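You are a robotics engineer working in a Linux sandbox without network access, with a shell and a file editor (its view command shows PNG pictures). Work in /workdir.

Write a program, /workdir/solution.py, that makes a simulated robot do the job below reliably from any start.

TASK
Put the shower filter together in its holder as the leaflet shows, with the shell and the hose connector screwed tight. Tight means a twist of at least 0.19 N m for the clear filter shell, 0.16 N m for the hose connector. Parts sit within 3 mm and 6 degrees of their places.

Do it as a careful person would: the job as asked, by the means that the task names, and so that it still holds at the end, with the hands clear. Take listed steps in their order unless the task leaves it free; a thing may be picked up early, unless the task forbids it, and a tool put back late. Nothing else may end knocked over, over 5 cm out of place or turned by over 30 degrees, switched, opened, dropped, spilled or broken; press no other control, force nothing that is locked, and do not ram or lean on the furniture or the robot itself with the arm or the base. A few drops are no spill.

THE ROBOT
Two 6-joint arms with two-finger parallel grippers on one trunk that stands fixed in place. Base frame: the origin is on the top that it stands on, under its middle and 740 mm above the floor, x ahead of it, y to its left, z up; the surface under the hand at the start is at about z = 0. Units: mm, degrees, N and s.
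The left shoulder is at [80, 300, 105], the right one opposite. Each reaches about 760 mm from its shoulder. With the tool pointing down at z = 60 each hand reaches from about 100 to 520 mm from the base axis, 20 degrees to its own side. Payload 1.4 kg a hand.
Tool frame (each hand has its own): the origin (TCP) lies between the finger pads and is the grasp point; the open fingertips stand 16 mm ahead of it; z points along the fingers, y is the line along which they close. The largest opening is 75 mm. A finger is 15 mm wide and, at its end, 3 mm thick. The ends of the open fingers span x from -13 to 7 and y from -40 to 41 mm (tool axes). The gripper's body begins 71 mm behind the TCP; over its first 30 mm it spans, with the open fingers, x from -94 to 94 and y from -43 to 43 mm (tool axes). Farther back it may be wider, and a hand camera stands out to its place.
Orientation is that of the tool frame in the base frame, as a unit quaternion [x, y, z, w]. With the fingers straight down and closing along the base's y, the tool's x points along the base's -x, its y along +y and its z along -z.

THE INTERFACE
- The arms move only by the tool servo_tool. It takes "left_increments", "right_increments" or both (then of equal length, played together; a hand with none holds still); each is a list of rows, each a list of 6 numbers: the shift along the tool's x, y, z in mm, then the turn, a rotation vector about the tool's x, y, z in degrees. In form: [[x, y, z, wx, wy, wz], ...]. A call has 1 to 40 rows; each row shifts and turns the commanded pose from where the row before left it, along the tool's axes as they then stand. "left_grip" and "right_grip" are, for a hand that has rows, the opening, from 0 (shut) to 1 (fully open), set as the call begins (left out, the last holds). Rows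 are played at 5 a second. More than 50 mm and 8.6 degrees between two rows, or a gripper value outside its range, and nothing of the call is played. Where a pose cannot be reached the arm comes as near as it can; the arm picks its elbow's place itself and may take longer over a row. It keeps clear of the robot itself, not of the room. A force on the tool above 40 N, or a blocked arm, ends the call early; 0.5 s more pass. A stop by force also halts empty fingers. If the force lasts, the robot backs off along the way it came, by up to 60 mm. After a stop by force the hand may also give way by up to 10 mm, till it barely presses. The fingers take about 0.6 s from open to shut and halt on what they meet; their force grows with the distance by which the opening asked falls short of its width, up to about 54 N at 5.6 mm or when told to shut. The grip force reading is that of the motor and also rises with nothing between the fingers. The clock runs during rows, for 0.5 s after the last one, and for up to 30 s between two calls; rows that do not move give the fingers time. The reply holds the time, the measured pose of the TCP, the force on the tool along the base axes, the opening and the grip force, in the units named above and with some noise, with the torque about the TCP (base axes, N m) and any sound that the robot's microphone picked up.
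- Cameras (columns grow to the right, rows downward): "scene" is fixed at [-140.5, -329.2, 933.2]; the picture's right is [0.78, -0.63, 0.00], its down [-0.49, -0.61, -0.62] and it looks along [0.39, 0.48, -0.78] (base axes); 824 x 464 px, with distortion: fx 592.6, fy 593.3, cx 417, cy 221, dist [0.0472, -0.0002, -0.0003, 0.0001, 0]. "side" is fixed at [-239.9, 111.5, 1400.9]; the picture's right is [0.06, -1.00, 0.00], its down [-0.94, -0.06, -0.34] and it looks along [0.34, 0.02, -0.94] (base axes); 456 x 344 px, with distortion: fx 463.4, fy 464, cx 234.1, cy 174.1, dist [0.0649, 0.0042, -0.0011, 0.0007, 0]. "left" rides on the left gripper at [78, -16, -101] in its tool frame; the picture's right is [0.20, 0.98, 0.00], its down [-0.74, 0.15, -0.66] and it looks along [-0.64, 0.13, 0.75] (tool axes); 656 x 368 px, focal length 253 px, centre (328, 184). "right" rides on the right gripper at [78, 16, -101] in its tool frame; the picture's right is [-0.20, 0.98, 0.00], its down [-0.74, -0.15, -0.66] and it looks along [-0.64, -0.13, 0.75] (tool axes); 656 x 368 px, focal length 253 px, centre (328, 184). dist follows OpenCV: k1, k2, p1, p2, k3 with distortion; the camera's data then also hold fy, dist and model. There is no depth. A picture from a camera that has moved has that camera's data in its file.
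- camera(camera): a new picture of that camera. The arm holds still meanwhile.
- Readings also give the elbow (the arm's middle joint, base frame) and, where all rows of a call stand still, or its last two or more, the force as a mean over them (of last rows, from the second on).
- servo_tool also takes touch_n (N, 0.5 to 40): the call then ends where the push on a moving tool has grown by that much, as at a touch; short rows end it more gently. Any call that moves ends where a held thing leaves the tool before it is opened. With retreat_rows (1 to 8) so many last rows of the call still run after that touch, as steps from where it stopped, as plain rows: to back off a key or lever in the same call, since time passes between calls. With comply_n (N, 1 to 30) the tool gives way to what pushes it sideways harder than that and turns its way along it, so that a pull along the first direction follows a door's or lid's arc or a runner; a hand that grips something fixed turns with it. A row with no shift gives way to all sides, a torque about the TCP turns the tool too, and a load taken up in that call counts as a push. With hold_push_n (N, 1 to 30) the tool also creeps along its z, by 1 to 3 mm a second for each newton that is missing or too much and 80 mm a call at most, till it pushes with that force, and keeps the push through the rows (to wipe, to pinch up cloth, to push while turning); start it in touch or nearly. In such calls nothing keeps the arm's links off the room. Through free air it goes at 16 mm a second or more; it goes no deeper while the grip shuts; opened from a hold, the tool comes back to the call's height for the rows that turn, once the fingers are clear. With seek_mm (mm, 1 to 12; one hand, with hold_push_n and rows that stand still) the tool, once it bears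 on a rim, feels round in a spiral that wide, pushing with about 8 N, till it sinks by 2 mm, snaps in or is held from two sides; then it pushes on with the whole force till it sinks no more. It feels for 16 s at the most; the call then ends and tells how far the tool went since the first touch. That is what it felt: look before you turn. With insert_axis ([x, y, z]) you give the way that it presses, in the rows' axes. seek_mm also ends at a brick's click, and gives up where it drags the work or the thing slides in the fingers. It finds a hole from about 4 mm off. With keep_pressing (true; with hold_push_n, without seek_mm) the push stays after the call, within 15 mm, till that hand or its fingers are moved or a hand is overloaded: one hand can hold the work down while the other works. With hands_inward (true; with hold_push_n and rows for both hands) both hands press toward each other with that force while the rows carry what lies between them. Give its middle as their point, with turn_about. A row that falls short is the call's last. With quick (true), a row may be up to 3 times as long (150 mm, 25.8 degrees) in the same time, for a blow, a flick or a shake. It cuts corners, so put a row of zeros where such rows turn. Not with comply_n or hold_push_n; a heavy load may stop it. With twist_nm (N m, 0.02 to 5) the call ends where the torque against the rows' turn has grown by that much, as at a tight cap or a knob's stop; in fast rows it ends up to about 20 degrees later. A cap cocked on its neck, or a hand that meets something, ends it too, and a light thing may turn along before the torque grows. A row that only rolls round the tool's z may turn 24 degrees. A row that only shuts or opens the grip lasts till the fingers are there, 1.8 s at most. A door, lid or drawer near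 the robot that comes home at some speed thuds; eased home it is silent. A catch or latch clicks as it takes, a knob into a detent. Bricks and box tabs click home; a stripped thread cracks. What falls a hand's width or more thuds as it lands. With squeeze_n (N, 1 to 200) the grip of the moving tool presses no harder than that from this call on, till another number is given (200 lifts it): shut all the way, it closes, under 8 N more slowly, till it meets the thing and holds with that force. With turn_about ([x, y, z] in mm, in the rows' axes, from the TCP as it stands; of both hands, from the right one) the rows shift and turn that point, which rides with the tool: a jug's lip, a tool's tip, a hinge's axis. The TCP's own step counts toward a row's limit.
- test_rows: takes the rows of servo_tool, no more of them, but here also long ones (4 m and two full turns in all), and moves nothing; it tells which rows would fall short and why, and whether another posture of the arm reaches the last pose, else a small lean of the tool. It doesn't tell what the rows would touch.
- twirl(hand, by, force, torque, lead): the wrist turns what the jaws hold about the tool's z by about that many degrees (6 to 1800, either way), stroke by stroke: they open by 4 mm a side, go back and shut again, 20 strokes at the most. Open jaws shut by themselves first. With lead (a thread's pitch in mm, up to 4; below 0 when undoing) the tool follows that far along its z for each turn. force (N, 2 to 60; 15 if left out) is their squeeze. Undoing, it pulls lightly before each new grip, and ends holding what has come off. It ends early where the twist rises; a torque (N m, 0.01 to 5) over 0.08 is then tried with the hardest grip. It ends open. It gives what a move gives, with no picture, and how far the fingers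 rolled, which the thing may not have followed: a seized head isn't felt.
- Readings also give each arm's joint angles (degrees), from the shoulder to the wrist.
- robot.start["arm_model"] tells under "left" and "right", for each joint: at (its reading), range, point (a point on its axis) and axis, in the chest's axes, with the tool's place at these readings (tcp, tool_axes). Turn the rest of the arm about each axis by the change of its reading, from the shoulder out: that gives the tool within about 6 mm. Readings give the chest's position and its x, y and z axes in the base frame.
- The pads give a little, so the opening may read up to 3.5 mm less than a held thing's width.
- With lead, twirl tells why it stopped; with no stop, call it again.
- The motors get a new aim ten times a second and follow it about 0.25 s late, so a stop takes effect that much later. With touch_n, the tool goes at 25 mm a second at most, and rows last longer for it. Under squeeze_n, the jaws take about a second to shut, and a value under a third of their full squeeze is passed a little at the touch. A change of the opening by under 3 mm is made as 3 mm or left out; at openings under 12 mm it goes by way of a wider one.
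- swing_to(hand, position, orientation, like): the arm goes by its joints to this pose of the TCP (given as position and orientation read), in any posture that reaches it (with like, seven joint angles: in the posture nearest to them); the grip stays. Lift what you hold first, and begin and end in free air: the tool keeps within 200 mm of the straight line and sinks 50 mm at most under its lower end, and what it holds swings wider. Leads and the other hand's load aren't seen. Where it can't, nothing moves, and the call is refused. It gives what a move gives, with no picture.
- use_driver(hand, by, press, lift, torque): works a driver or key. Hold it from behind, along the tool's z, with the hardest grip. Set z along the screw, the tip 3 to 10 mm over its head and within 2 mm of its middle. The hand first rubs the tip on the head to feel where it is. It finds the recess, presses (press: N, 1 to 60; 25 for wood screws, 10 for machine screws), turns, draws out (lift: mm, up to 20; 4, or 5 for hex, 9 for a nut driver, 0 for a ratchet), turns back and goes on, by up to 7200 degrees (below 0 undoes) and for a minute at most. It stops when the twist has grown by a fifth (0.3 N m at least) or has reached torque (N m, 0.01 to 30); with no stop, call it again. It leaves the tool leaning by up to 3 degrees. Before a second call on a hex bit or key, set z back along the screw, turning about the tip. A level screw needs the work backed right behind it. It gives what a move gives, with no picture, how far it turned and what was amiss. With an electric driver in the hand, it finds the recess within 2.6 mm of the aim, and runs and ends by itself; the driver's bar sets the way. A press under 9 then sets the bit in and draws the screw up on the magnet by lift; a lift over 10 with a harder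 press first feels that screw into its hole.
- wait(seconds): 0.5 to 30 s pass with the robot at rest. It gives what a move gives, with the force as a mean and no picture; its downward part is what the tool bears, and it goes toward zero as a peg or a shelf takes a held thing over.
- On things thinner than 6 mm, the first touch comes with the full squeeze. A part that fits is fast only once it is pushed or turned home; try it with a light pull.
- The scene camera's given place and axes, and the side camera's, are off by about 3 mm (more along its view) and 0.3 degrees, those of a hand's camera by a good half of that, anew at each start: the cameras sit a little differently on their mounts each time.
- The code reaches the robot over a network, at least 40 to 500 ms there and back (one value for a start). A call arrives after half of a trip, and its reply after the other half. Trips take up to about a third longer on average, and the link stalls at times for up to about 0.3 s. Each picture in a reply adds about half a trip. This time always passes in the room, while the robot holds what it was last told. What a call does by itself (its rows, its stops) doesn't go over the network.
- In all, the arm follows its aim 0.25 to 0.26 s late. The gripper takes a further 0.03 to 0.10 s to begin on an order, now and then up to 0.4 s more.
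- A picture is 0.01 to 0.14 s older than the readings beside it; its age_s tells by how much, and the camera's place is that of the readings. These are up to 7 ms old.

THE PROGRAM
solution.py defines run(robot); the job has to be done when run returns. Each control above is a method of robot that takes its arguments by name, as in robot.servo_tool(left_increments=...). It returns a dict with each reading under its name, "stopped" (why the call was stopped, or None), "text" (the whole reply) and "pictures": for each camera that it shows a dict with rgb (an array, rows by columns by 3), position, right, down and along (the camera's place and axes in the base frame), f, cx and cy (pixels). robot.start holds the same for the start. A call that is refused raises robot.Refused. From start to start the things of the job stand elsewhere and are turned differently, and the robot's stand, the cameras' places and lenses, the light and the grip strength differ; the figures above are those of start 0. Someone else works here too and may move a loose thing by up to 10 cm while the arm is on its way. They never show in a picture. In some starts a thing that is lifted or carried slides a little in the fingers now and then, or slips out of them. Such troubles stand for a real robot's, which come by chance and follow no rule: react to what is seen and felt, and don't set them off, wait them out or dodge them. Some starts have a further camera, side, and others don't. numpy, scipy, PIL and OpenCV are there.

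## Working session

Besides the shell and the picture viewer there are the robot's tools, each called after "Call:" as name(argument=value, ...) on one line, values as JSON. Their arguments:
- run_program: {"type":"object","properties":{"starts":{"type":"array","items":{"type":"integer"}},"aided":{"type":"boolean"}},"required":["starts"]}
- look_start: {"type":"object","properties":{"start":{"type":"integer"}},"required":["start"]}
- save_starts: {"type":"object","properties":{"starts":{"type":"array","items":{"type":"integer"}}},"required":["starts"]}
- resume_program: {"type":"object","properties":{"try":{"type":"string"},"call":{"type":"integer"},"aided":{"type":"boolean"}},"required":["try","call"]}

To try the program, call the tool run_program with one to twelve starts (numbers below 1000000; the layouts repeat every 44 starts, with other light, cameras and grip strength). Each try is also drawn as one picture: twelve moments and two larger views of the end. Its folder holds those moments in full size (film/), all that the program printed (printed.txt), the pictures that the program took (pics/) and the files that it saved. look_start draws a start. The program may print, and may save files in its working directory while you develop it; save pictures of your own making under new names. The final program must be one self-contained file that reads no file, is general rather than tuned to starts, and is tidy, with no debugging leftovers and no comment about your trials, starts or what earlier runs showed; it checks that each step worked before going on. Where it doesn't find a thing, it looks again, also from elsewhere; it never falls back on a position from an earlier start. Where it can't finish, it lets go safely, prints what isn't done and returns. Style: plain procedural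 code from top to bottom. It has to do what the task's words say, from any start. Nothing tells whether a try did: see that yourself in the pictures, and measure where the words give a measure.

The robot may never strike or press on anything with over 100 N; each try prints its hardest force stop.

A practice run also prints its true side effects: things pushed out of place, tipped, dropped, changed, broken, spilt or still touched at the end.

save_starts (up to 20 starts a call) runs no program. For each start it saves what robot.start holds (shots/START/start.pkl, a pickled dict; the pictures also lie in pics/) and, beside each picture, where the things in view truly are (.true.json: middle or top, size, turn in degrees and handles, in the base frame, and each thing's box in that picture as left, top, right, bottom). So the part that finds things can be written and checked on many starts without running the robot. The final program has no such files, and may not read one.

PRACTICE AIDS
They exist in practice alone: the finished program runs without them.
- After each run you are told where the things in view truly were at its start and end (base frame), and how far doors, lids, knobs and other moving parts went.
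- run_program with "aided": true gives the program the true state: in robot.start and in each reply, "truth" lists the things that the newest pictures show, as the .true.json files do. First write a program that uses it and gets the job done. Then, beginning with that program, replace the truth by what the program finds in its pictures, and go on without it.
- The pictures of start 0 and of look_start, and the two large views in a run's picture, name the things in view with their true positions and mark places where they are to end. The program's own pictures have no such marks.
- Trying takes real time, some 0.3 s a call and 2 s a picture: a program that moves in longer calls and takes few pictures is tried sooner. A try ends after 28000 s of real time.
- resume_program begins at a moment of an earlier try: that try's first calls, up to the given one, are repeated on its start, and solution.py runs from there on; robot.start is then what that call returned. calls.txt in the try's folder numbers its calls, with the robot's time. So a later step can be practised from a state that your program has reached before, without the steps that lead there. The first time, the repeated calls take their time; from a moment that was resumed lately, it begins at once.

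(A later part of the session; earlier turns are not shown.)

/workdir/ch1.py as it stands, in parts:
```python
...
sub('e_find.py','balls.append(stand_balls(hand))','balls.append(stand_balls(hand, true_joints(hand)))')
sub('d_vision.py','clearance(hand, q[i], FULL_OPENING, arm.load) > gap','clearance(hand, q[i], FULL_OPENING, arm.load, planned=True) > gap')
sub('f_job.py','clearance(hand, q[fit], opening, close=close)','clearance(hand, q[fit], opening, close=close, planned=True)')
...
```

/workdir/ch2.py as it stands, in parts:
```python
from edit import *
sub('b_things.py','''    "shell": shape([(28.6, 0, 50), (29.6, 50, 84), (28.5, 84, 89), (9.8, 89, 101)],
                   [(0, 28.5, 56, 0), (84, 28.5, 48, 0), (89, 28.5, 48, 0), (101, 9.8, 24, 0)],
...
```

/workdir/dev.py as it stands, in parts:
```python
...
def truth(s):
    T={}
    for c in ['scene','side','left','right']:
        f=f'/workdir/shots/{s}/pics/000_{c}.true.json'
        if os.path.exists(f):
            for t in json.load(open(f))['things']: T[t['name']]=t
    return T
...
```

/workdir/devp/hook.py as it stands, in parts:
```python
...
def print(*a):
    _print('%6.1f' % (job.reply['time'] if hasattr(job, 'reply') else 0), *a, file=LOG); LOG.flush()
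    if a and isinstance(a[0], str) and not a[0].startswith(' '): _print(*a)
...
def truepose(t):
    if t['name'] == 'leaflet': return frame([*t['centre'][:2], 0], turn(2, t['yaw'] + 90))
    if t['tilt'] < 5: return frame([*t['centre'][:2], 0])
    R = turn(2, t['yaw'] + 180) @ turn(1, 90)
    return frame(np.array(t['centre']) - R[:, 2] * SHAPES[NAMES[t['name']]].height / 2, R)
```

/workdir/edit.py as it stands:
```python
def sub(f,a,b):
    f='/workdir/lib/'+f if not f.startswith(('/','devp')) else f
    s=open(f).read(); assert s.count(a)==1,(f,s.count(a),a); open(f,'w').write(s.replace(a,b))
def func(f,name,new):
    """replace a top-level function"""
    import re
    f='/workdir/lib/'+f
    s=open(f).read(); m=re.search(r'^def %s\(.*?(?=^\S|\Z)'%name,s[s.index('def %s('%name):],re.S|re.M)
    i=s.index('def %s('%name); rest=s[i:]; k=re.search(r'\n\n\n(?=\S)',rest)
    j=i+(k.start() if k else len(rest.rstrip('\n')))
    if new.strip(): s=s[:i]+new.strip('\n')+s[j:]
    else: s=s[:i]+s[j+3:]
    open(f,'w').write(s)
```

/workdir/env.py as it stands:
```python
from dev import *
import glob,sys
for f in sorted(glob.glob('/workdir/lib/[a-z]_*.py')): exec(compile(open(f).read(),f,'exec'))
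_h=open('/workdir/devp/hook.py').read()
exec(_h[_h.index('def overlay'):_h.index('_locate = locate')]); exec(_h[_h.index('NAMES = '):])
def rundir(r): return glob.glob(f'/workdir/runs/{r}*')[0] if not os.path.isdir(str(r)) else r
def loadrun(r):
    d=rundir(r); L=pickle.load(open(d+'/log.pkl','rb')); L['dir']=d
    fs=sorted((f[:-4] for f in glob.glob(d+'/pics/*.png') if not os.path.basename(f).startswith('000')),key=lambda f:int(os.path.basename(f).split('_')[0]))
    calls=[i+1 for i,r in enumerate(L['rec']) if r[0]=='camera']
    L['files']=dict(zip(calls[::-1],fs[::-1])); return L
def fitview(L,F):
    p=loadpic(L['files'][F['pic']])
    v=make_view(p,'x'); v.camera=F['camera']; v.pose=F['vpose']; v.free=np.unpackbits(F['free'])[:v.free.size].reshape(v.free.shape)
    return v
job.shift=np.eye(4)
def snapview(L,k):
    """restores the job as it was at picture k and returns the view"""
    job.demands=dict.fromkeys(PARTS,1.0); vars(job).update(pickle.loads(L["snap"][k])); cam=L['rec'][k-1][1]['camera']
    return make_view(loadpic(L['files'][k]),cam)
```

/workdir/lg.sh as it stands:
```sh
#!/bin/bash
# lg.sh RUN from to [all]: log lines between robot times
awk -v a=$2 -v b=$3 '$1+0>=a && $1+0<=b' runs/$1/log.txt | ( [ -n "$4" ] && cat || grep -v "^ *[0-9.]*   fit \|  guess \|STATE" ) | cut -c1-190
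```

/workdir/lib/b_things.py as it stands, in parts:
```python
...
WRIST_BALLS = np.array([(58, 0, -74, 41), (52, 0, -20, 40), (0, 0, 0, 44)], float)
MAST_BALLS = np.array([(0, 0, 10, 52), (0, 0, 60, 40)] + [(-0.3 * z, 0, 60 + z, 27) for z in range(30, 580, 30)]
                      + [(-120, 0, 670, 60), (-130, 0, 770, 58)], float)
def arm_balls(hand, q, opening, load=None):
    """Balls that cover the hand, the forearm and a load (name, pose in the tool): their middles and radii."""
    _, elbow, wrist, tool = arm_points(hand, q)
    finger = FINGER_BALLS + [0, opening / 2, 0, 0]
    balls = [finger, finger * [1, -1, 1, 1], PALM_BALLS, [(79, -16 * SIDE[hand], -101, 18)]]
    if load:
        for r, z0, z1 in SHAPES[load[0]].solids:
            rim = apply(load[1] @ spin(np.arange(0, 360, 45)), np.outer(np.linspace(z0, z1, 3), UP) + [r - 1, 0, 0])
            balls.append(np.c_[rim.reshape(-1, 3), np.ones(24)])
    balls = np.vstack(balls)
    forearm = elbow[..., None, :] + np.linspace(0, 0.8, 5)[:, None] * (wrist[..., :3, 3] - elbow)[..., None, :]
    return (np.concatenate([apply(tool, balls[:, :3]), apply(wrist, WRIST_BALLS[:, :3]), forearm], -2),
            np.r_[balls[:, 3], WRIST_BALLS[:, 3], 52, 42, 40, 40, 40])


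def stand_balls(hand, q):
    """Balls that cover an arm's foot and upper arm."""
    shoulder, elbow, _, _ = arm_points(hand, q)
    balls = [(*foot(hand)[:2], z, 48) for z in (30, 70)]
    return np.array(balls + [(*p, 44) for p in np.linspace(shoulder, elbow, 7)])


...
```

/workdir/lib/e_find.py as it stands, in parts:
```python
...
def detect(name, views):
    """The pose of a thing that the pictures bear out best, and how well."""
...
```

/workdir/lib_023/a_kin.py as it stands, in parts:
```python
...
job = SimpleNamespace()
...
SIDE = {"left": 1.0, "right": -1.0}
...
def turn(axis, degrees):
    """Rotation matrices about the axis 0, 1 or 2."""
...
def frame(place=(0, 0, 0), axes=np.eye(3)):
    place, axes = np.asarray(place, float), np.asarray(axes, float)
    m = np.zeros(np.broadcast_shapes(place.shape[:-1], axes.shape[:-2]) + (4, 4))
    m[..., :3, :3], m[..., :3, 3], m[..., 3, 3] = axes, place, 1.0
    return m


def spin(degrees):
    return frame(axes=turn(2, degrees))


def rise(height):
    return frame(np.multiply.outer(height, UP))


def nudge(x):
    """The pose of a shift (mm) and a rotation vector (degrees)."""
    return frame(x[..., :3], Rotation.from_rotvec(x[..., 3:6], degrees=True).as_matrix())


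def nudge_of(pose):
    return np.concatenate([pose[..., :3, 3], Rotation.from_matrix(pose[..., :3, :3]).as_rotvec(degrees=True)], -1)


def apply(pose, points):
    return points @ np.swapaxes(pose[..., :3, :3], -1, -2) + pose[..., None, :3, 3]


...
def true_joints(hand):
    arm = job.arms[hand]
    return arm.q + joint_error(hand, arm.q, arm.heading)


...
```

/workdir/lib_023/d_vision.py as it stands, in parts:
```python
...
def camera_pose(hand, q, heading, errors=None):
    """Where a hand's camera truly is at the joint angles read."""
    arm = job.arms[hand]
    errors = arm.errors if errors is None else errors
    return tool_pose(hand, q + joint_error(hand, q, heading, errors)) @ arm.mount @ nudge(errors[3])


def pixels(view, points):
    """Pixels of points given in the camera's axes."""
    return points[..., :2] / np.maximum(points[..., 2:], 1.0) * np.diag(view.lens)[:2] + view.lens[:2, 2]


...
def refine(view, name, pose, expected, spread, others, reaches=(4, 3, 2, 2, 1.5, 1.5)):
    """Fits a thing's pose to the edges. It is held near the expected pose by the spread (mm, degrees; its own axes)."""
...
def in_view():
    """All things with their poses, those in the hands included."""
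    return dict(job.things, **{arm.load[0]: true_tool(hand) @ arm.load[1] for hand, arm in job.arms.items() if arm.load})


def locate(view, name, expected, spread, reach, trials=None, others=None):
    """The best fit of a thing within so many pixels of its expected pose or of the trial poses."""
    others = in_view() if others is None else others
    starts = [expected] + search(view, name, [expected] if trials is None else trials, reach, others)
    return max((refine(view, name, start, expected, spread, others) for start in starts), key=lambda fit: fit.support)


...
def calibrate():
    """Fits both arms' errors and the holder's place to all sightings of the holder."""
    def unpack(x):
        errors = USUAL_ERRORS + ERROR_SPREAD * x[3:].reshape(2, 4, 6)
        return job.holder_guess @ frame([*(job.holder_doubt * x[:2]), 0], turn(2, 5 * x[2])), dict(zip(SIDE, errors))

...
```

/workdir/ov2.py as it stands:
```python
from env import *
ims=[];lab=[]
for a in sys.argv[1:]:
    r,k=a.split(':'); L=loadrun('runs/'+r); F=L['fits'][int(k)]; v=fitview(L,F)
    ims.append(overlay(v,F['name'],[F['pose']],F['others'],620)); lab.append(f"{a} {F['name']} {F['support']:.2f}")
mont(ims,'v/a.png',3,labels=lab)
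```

```bash
cd /workdir && ./lg.sh 026_start19 0 166 all | grep "holder\|leaflet" | cut -c1-170; ./lg.sh 026_start18 0 80 all | grep "holder\|leaflet" | cut -c1-170; tail -qn1 runs/02[236]*/log.txt | sed 's/.*errors//' | cut -c1-200
```

```text
   8.7   detect leaflet pic 3 ['scene', 'scene'] 0.27 (array([671., 270.,   0.]), array([0., 0., 1.])) []
   8.7   detect holder pic 3 ['scene', 'scene'] 0.63 (array([314.,  44.,  30.]), array([0., 0., 1.])) []
  19.5   detect leaflet pic 5 ['left'] 0.16 (array([601., 101.,   0.]), array([0., 0., 1.])) []
  34.1   detect leaflet pic 8 ['right'] 0.18 (array([651., 120.,   0.]), array([0., 0., 1.])) []
  50.7   detect leaflet pic 11 ['left'] 0.00 None []
  68.8   detect leaflet pic 14 ['right'] 0.00 None []
  85.8   detect leaflet pic 17 ['left'] 0.27 (array([599.,  98.,   0.]), array([0., 0., 1.])) []
 101.7   detect leaflet pic 20 ['right'] 0.26 (array([642., 124.,   0.]), array([0., 0., 1.])) []
 115.9   detect leaflet pic 23 ['left'] 0.38 (array([591.,  67.,   0.]), array([0., 0., 1.])) []
 123.9   fit 0 pic 25 left sight_holder holder sup 0.39 266 [-13.9  18.3  -0.5   2.7   3.8   3.1] at [301.7  63.9  -0.5]
 128.2   fit 1 pic 27 left sight_holder holder sup 0.32 310 [-1.9 -5.9 -0.9 -1.   1.4 -0.4] at [319.2  35.1  -0.9]
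 133.0   fit 2 pic 29 left sight_holder holder sup 0.32 269 [-0.9 -0.7  0.5  0.2  0.2  0. ] at [320.4  40.4   0.5]
 137.9   fit 3 pic 31 left sight_holder holder sup 0.37 268 [-0.9 -0.7 -1.3  0.1 -0.1 -0.1] at [321.   39.7  -1.3]
 151.9   fit 4 pic 34 right sight_holder holder sup 0.47 252 [-21.6  19.5   8.9   3.6  -0.4  -0.1] at [300.7  58.8   8.9]
 156.9   fit 5 pic 36 right sight_holder holder sup 0.39 296 [-4.3 -2.5 -0.9  0.6  0.2 -0.3] at [310.2  31.4  -0.9]
 162.1   fit 6 pic 38 right sight_holder holder sup 0.40 258 [-1.8  1.1 -1.1  0.   0.2 -0.1] at [310.8  33.5  -1.1]
   8.7   detect leaflet pic 3 ['scene', 'scene'] 0.70 (array([580.,  68.,   0.]), array([0., 0., 1.])) []
   8.7   detect holder pic 3 ['scene', 'scene'] 0.73 (array([256.,   1.,  30.]), array([0., 0., 1.])) []
  17.4   fit 0 pic 5 left sight_holder holder sup 0.23 296 [ -3.2 -24.    3.8  -3.2  -1.3   0.9] at [251.9 -22.6   3.8]
  21.9   fit 1 pic 7 left sight_holder holder sup 0.15 294 [ -5.4 -24.5   5.4  -5.   -1.9  -3.4] at [249.7 -23.1   5.4]
  26.6   fit 2 pic 9 left sight_holder holder sup 0.19 283 [ -2.3 -25.4   0.   -3.6  -1.1   1.1] at [252.8 -24.1   0. ]
  30.7   fit 3 pic 11 left sight_holder holder sup 0.18 250 [ -5.5 -21.4   9.3  -3.3   0.2  -1.6] at [249.7 -19.9   9.3]
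  34.4   fit 4 pic 13 left sight_holder holder sup 0.30 284 [ -2.6 -18.    6.7  -1.4  -1.2   2.8] at [252.8 -16.7   6.7]
  39.4   fit 5 pic 15 left sight_holder holder sup 0.38 316 [ 1.4  0.3  1.3 -0.3 -0.2  0.9] at [253.7  -4.5   1.3]
  52.1   fit 6 pic 18 right sight_holder holder sup 0.46 282 [-6.2  9.5 10.2  3.1  0.4 -1.6] at [246.1   4.2  10.2]
  56.5   fit 7 pic 20 right sight_holder holder sup 0.36 289 [ 0.4  1.5 -1.1  0.   0.2  0.1] at [250.2  -6.   -1.1]
  61.4   fit 8 pic 22 right sight_holder holder sup 0.38 258 [-2.2 -0.2  1.2 -0.   0.4 -0.4] at [247.7  -7.9   1.2]
  66.0   fit 9 pic 24 right sight_holder holder sup 0.41 287 [-2.7  0.9 -0.2  0.2  0.4 -0.1] at [249.1  -6.6  -0.2]
 {'left': array([ 2. ,  0.6,  0.1,  2.5,  1.2, -0.7]), 'right': array([ 0.8, -0.4,  0.6, -2.4,  1.5, -1.2])} [ 307.39 -152.56    0.  ] [5.2  2.12 0.  ]
 {'left': array([-0.4,  0. ,  0.6, -0.6,  1.5, -2.4]), 'right': array([ 0.5,  0.9, -0.8, -0.1, -0.8,  3. ])} [301.92 141.17   0.  ] [-0.2   8.01  0.  ]
 {'left': array([0.3, 0.4, 0.4, 0.3, 0.7, 0.6]), 'right': array([-0.1,  0.2,  0.5, -0.3, -0.5, -1.2])} [254.59 -10.25  -0.  ] [-2.72 -1.31  0.  ]
 {'left': array([-0.7,  1. , -0. ,  2.1,  1.3, -3.5]), 'right': array([-1.2,  0.7,  0. ,  3.5, -0.1,  0.7])} [293.1   37.51  -0.  ] [-15.9   -0.63   0.  ]
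 {'left': array([-1.2, -0.6,  1.1, -3.4,  2. , -0.9]), 'right': array([-1.2,  0.4,  0.2, -0.5, -0.1, -1. ])} [310.97 238.64   0.  ] [10.96 -0.88  0.  ]
 {'left': array([ 0.9,  0.6, -0.1,  1.1,  1.5, -1.3]), 'right': array([ 1.4,  0.3, -0.4, -1.7, -1.2,  0.7])} [255.95  43.74   0.  ] [3.6  3.06 0.  ]
 {'left': array([ 0.8, -0. ,  0.7, -1.6, -1.7,  1.1]), 'right': array([-0.6,  0.5, -0.3,  0. , -0.8,  2.5])} [258.69  86.26   0.  ] [ 3.98 -0.78  0.  ]
 {'left': array([-0. ,  0.5, -0.2, -0.5,  0.8,  1.9]), 'right': array([-0.8,  0.1,  0.2, -0.5,  0.6,  2. ])} [308.01  37.77   0.  ] [ 0.55 -6.24  0.  ]
 {'left': array([-0.9, -0.1, -0. , -1.8,  1.1, -1.4]), 'right': array([-0.6, -0.6,  0.8, -0.6,  0.6, -1.7])} [ 304.35 -161.64    0.  ] [-0.98 -4.64  0.  ]
 {'left': array([ 0.1,  0.2,  0.4,  0.7,  2.9, -0.4]), 'right': array([ 0.8,  0.2,  0.1, -1.2, -0.9, -1.9])} [302.58  43.8    0.  ] [3.46 6.52 0.  ]
 {'left': array([ 0.6,  1.2,  0.2,  1.8,  1.6, -1.1]), 'right': array([ 2.1, -0.1,  1.1, -2.3, -1.8,  1.6])} [302.09 -55.73   0.  ] [-0.14  2.52  0.  ]
 {'left': array([ 1.2, -0.7,  0.9, -0.7,  0.5,  1.9]), 'right': array([ 0.6, -0.3,  0.3, -2. ,  0.5,  3.1])} [258.2   91.68   0.  ] [3.22 3.04 0.  ]
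 {'left': array([-1.7,  0.7, -0.4, -4.1,  1.2, -0.3]), 'right': array([-0.9, -0.2,  0.6, -1. , -2.5, -1.5])} [ 308.24 -168.09    0.  ] [ 9.71 -4.01  0.  ]
 {'left': array([0.1, 0.1, 1.1, 0.2, 1.1, 0.4]), 'right': array([-0.1, -0.1,  0.9, -0.8,  1. , -1.5])} [302.9  -57.64   0.  ] [-1.28  3.09  0.  ]
 {'left': array([ 0.1,  0.6,  0.3,  1.3,  0. , -0.3]), 'right': array([ 0.4,  0.2,  1.2,  0.8, -1.4,  1.4])} [245.96  -9.85   0.  ] [-6.72 -8.66  0.  ]
 {'left': array([-3.4, -0.1,  0.4, -4.9,  1.5,  3.2]), 'right': array([-2.6,  0. ,  1. ,  1.9, -1.8,  0.5])} [309.55  26.67   0.  ] [ -2.64 -13.82   0.  ]
 {'left': array([-1.4, -0.1, -0.1, -2.9,  0.2,  0.3]), 'right': array([-1.2,  0.6,  0.3,  0.4, -1.6,  1.1])} [308.18 -16.34   0.  ] [ 5.84 -2.72  0.  ]
 {'left': array([-0.6, -0.6,  0.2, -2.4,  0.2,  1.1]), 'right': array([ 0.8, -0.3,  0. , -2.7,  1. , -0.9])} [305.35  41.48   0.  ] [13.65 -2.23  0.  ]
 {'left': array([ 0.9,  0.6,  0.3,  0.9, -0.6, -2.1]), 'right': array([-0.4, -0.3,  1. , -0.9,  0.4,  0.3])} [302.1  -60.17   0.  ] [-0.09 12.98  0.  ]
 {'left': array([-0. , -0.2,  0.2, -3.1, -0.6,  4.4]), 'right': array([-0.9,  0.1,  0.4, -0.9, -1.3,  2.2])} [312.51  84.83   0.  ] [ 8.31 -6.28  0.  ]
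 {'left': array([ 1.9,  0.2,  0.2,  1.4, -1.1,  0.7]), 'right': array([ 0.4,  0.5, -0.3, -0.3, -0.3,  1.2])} [301.47 142.57   0.  ] [-5.45  2.59  0.  ]
 {'left': array([-0.5, -0.4,  0.4, -1.8,  1.1, -1.4]), 'right': array([-0.4, -0.1,  0.6, -1.2,  0.3, -1.8])} [ 306.33 -160.1     0.  ] [14.35 -3.92  0.  ]
```

```bash
cd /workdir && export OMP_NUM_THREADS=1 && python3 ov2.py 026_start18:0 026_start18:1 026_start18:2 026_start18:4 026_start18:5 026_start21:0
```

```text
(no output)
```

View /workdir/v/a.png

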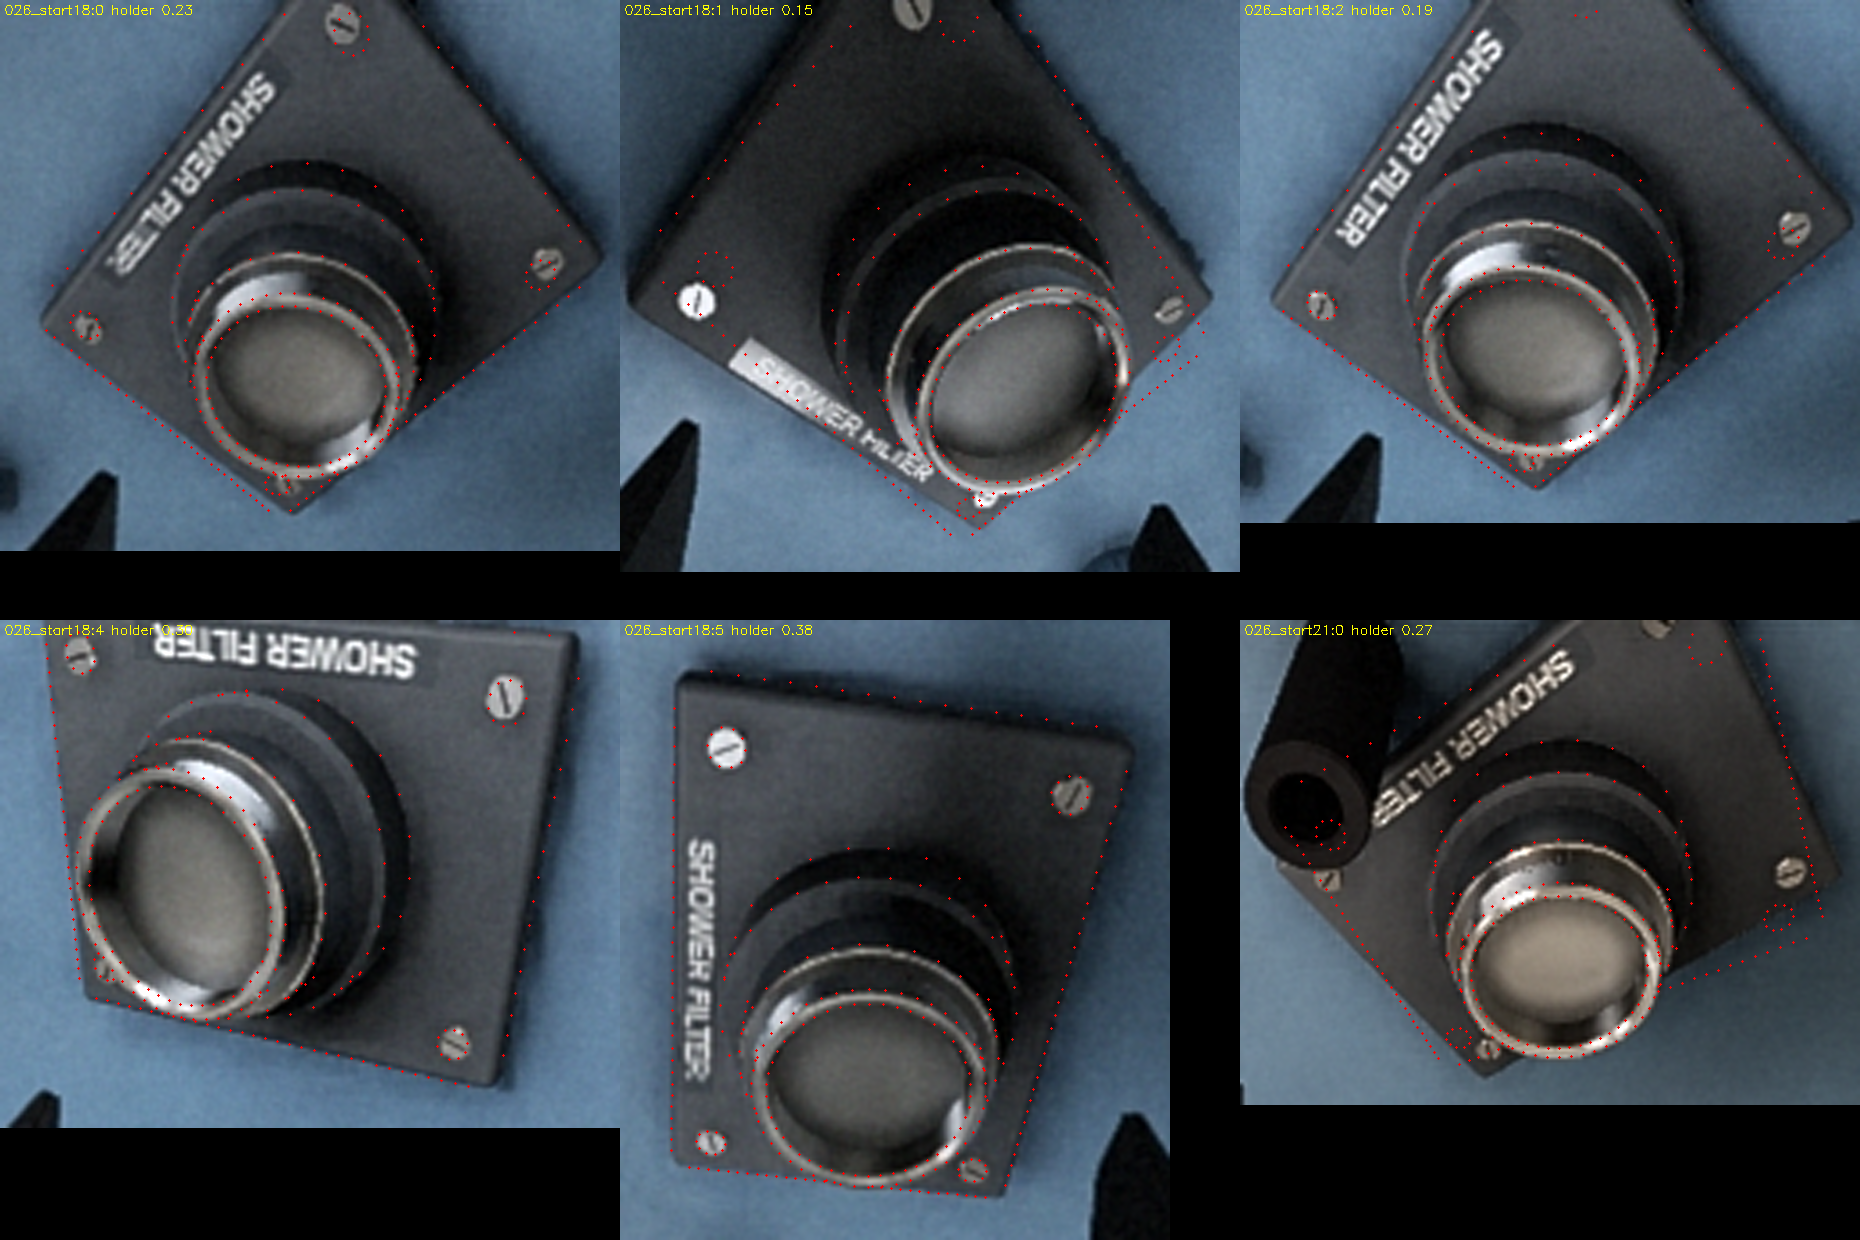

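```bash
cd /workdir && export OMP_NUM_THREADS=1 && python3 - <<'E'
from edit import *
func('d_vision.py','sight_holder','''
def hunt_holder(view):
    """Fits the holder in a picture whose camera may be some degrees off: by a wide search, then by tilting and turning."""
    holder, spread = job.things["holder"], [30, 30, 30, 6, 6, 15]
    ray = (inv(view.pose) @ holder)[:3, 3]
    trials = [view.pose @ frame(ray * scale) @ inv(view.pose) @ holder @ spin(angle)
              for scale in (-0.06, 0, 0.06) for angle in range(-24, 25, 6)]
    fit = locate(view, "holder", holder, spread, 60, trials)
    steps = np.vstack([size * np.diag([0, 0, 8, 4, 4, 5])[2:] for size in (1, -1, 2, -2)])
    for _ in range(5):
        best = max((refine(view, "holder", fit.pose @ rise(30.0) @ nudge(step) @ rise(-30.0), holder, spread, in_view())
                    for step in steps), key=lambda fit: fit.support)
        if best.support < fit.support + 0.005:
            break
        fit = best
    return fit


def sight_holder(view):
    """Measures the holder in a hand's picture and improves the calibration with it."""
    arm = job.arms[view.camera]
    fit = locate(view, "holder", job.things["holder"], [6, 6, 6, 1.5, 1.5, 1.5], 12)
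    if len(arm.sightings) < 2 or fit.support < 0.3 and fit.points > 150:
        fit = max(fit, hunt_holder(view), key=lambda fit: fit.support)
    if fit.support < 0.27 or fit.points < 60:
        return
    noise = inv(fit.information + 1e-4 * np.eye(6)) + np.diag([0.35, 0.35, 0.5, 0.15, 0.15, 0.12]) ** 2
    arm.sightings.append((view.q, view.heading, inv(view.pose) @ fit.pose, np.linalg.cholesky(inv(noise)).T))
    calibrate()
    view.pose = camera_pose(view.camera, view.q, view.heading)
''')
sub('d_vision.py','turn(2, 5 * x[2])','turn(2, 15 * x[2])')
E
grep -n "sight_holder" lib/*.py
cat > hh.py <<'E'
from env import *
import time
rng=np.random.default_rng(0)
for d in sorted(sum([glob.glob('runs/'+a+'*') for a in sys.argv[1:]],[])):
    L=loadrun(d); H=[F for F in L['fits'] if F['caller']=='sight_holder']
    row=[]; t0=time.time()
    for F in [F for F in H if F['reach']>20][:4]:
        v=snapview(L,F['pic']); h=job.things['holder'].copy(); s=[hunt_holder(v).support]
        for k in range(2):
            job.things['holder']=frame([*rng.uniform(-15,15,2),0])@frame(h[:3,3],turn(2,rng.choice([-1,1])*rng.uniform(8,20))); s.append(hunt_holder(v).support)
        row.append('%.2f>'%F['support']+'/'.join('%2.0f'%(100*x) for x in s))
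    print(d[5:].ljust(12),'  '.join(row),'%.1fs'%((time.time()-t0)/12),flush=True)
E
(python3 hh.py 026 > o1 2>&1 &); timeout 500 python3 hh.py 023 022; cat o1
```

```text
lib/d_vision.py:255:def sight_holder(view):
lib/d_vision.py:297:            sight_holder(look(hand))
lib/f_job.py:257:        sight_holder(view)
lib/f_job.py:345:    sight_holder(view)
lib/f_job.py:434:    sight_holder(look(hand))
lib/f_job.py:456:    sight_holder(view)
022_start1   0.43>43/43/43  0.33>33/34/33  0.51>51/51/51  0.38>38/31/34 0.5s
022_start10  0.42>42/42/42  0.36>36/36/37  0.47>47/47/47  0.41>41/40/40 0.5s
022_start11  0.42>42/42/42  0.35>35/35/35  0.45>45/45/45  0.39>39/39/39 0.5s
022_start13  0.46>46/46/46  0.36>36/36/37  0.44>44/44/44  0.38>38/38/38 0.6s
022_start5   0.42>42/42/42  0.33>33/33/33  0.47>48/48/48  0.38>38/38/38 0.6s
022_start9   0.44>44/44/44  0.37>37/37/37  0.43>43/43/43  0.37>37/37/37 0.5s
023_start12  0.45>46/46/45  0.34>34/34/35  0.42>42/42/42  0.37>37/37/37 0.5s
023_start14  0.41>41/41/41  0.37>37/37/37  0.33>33/33/33  0.30>31/30/30 0.5s
023_start15  0.40>40/40/40  0.32>32/32/32  0.49>49/49/49  0.35>35/33/30 0.4s
023_start16  0.46>46/46/46  0.39>39/38/39  0.46>46/46/46  0.38>38/37/37 0.5s
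023_start17  0.42>42/41/42  0.37>37/37/37  0.47>47/47/47  0.33>33/29/34 0.5s
023_start36  0.37>37/37/37  0.35>35/35/35  0.47>46/47/47  0.41>41/41/41 0.5s
023_start38  0.43>43/43/43  0.34>34/34/35  0.41>42/42/42  0.33>33/33/33 0.6s
023_start42  0.39>39/39/39  0.36>36/35/36  0.50>50/50/50  0.40>40/40/39 0.5s
026_start18  0.23>43/43/44  0.15>35/35/35  0.19>40/40/40  0.18>33/34/32 0.7s
026_start19  0.39>39/39/39  0.32>32/32/32  0.47>49/49/49  0.39>39/39/39 0.5s
026_start20  0.47>47/47/47  0.41>41/41/40  0.46>46/46/46  0.38>38/38/38 0.5s
026_start21  0.27>45/45/44  0.39>39/39/39  0.31>41/41/41  0.33>34/33/34 0.6s
026_start22  0.41>46/46/46  0.44>44/44/44  0.43>43/43/43  0.33>33/33/33 0.5s
026_start23  0.41>41/41/41  0.33>34/34/34  0.41>41/41/41  0.36>36/36/36 0.5s
026_start37  0.40>39/40/39  0.33>35/35/35  0.47>47/47/47  0.39>39/39/39 0.6s
026_start59  0.40>40/40/40  0.37>37/37/36  0.44>44/44/44  0.31>31/30/27 0.5s
```

```bash
cd /workdir && export OMP_NUM_THREADS=1 && cat > lf2.py <<'E'
from env import *
def leaflet_truth(d):
    s=int(d.split('start')[1]); s=s if os.path.isdir(f'shots/{s}') else s%44
    return truepose(truth(s)['leaflet'])
if __name__=='__main__':
  for d in ['runs/026_start20','runs/026_start59','runs/026_start21','runs/023_start15']:
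    L=loadrun(d); T=leaflet_truth(d); print(d,T[:2,3])
    for k in sorted(L['snap'])[:34]:
        v=snapview(L,k)
        if v.camera not in SIDE or len(job.arms[v.camera].sightings)<2: continue
        p,sc=detect('leaflet',[v])
        if p is not None and sc>.15: print('  ',k,v.camera,'z %.0f'%v.pose[2,3],'%.2f'%sc,nudge_of(inv(T)@p)[[0,1,5]].round())
E
python3 lf2.py
```

```text
runs/026_start20 [600. -77.]
   35 right z 499 0.19 [  8. -16.   1.]
   41 left z 497 0.26 [  7. -12.  -1.]
   47 right z 474 0.31 [  6. -14.  -4.]
   50 right z 498 0.34 [  1. -15.  -2.]
   53 left z 474 0.35 [ 8. -8.  2.]
   70 right z 236 0.16 [  -2. -133.   -2.]
runs/026_start59 [ 581. -249.]
   20 left z 204 0.15 [ 3.  3. -2.]
   36 right z 472 0.18 [  8. -12.  -1.]
   39 right z 496 0.37 [ 1. -4. -1.]
   48 right z 469 0.18 [12. -2. -1.]
   54 right z 181 0.16 [ 33. 101. -18.]
   61 right z 473 0.29 [ 8. -7. -1.]
   63 right z 495 0.41 [ 8. -5.  1.]
   76 right z 472 0.30 [ 8. -6. -1.]
runs/026_start21 [604. 174.]
   26 right z 231 0.19 [11.  7.  4.]
   55 left z 472 0.23 [-1. 13. -2.]
   58 left z 494 0.37 [  2. -21.   1.]
runs/023_start15 [ 581. -249.]
   10 right z 196 0.17 [ 8.  5. -4.]
   21 left z 218 0.19 [ 9. -6. -2.]
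   40 right z 476 0.22 [  8. -12.  -1.]
   43 right z 498 0.41 [ 1. -4. -1.]
   52 right z 478 0.31 [ 9. -6. -1.]
   55 left z 500 0.26 [  4. -11.  -1.]
   64 left z 478 0.35 [-1. -3.  4.]
```

```bash
cd /workdir && export OMP_NUM_THREADS=1 && python3 - <<'E'
from edit import *
sub('b_things.py','''    forearm = elbow[..., None, :] + np.linspace(0, 0.8, 5)[:, None] * (wrist[..., :3, 3] - elbow)[..., None, :]
''','''    forearm = apply(frame(elbow, turn(2, q[..., 0]) @ turn(1, q[..., 1] + q[..., 2])), FOREARM_BALLS[:, :3])
''')
sub('b_things.py','''np.r_[balls[:, 3], WRIST_BALLS[:, 3], 52, 42, 40, 40, 40])''','''np.r_[balls[:, 3], WRIST_BALLS[:, 3], FOREARM_BALLS[:, 3]])''')
sub('b_things.py','''MAST_BALLS =''','''FOREARM_BALLS = np.array([(10, 0, 5, 52), (55, 0, 45, 42), (105, 0, 58, 38), (150, 0, 60, 38), (195, 0, 60, 40)], float)
MAST_BALLS =''')
E
cat > rm.py <<'E'
from env import *
ims=[]
for a in sys.argv[1:]:
    r,ks=a.split(':'); L=loadrun('runs/'+r)
    for k in map(int,ks.split(',')):
        v=snapview(L,k); im=v.rgb[...,::-1].copy()
        for h in SIDE:
            m,r=arm_balls(h,true_joints(h),75); B=np.vstack([np.c_[m,r][-8:],stand_balls(h,true_joints(h))])
            for *c,r in B:
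                s=apply(inv(v.pose),np.array([c]))[0]
                if s[2]>50: cv2.circle(im,tuple(pixels(v,s).round().astype(int).tolist()),int(r*v.lens[0,0]/s[2]),(0,0,255),1)
        ims.append(cv2.resize(im,(824,464)))
cv2.imwrite('v/a.png',np.vstack([np.hstack(ims[i:i+2]) for i in range(0,len(ims),2)]))
E
python3 rm.py 026_start20:3 026_start21:3 026_start59:3 026_start19:3
```

```text
(no output)
```

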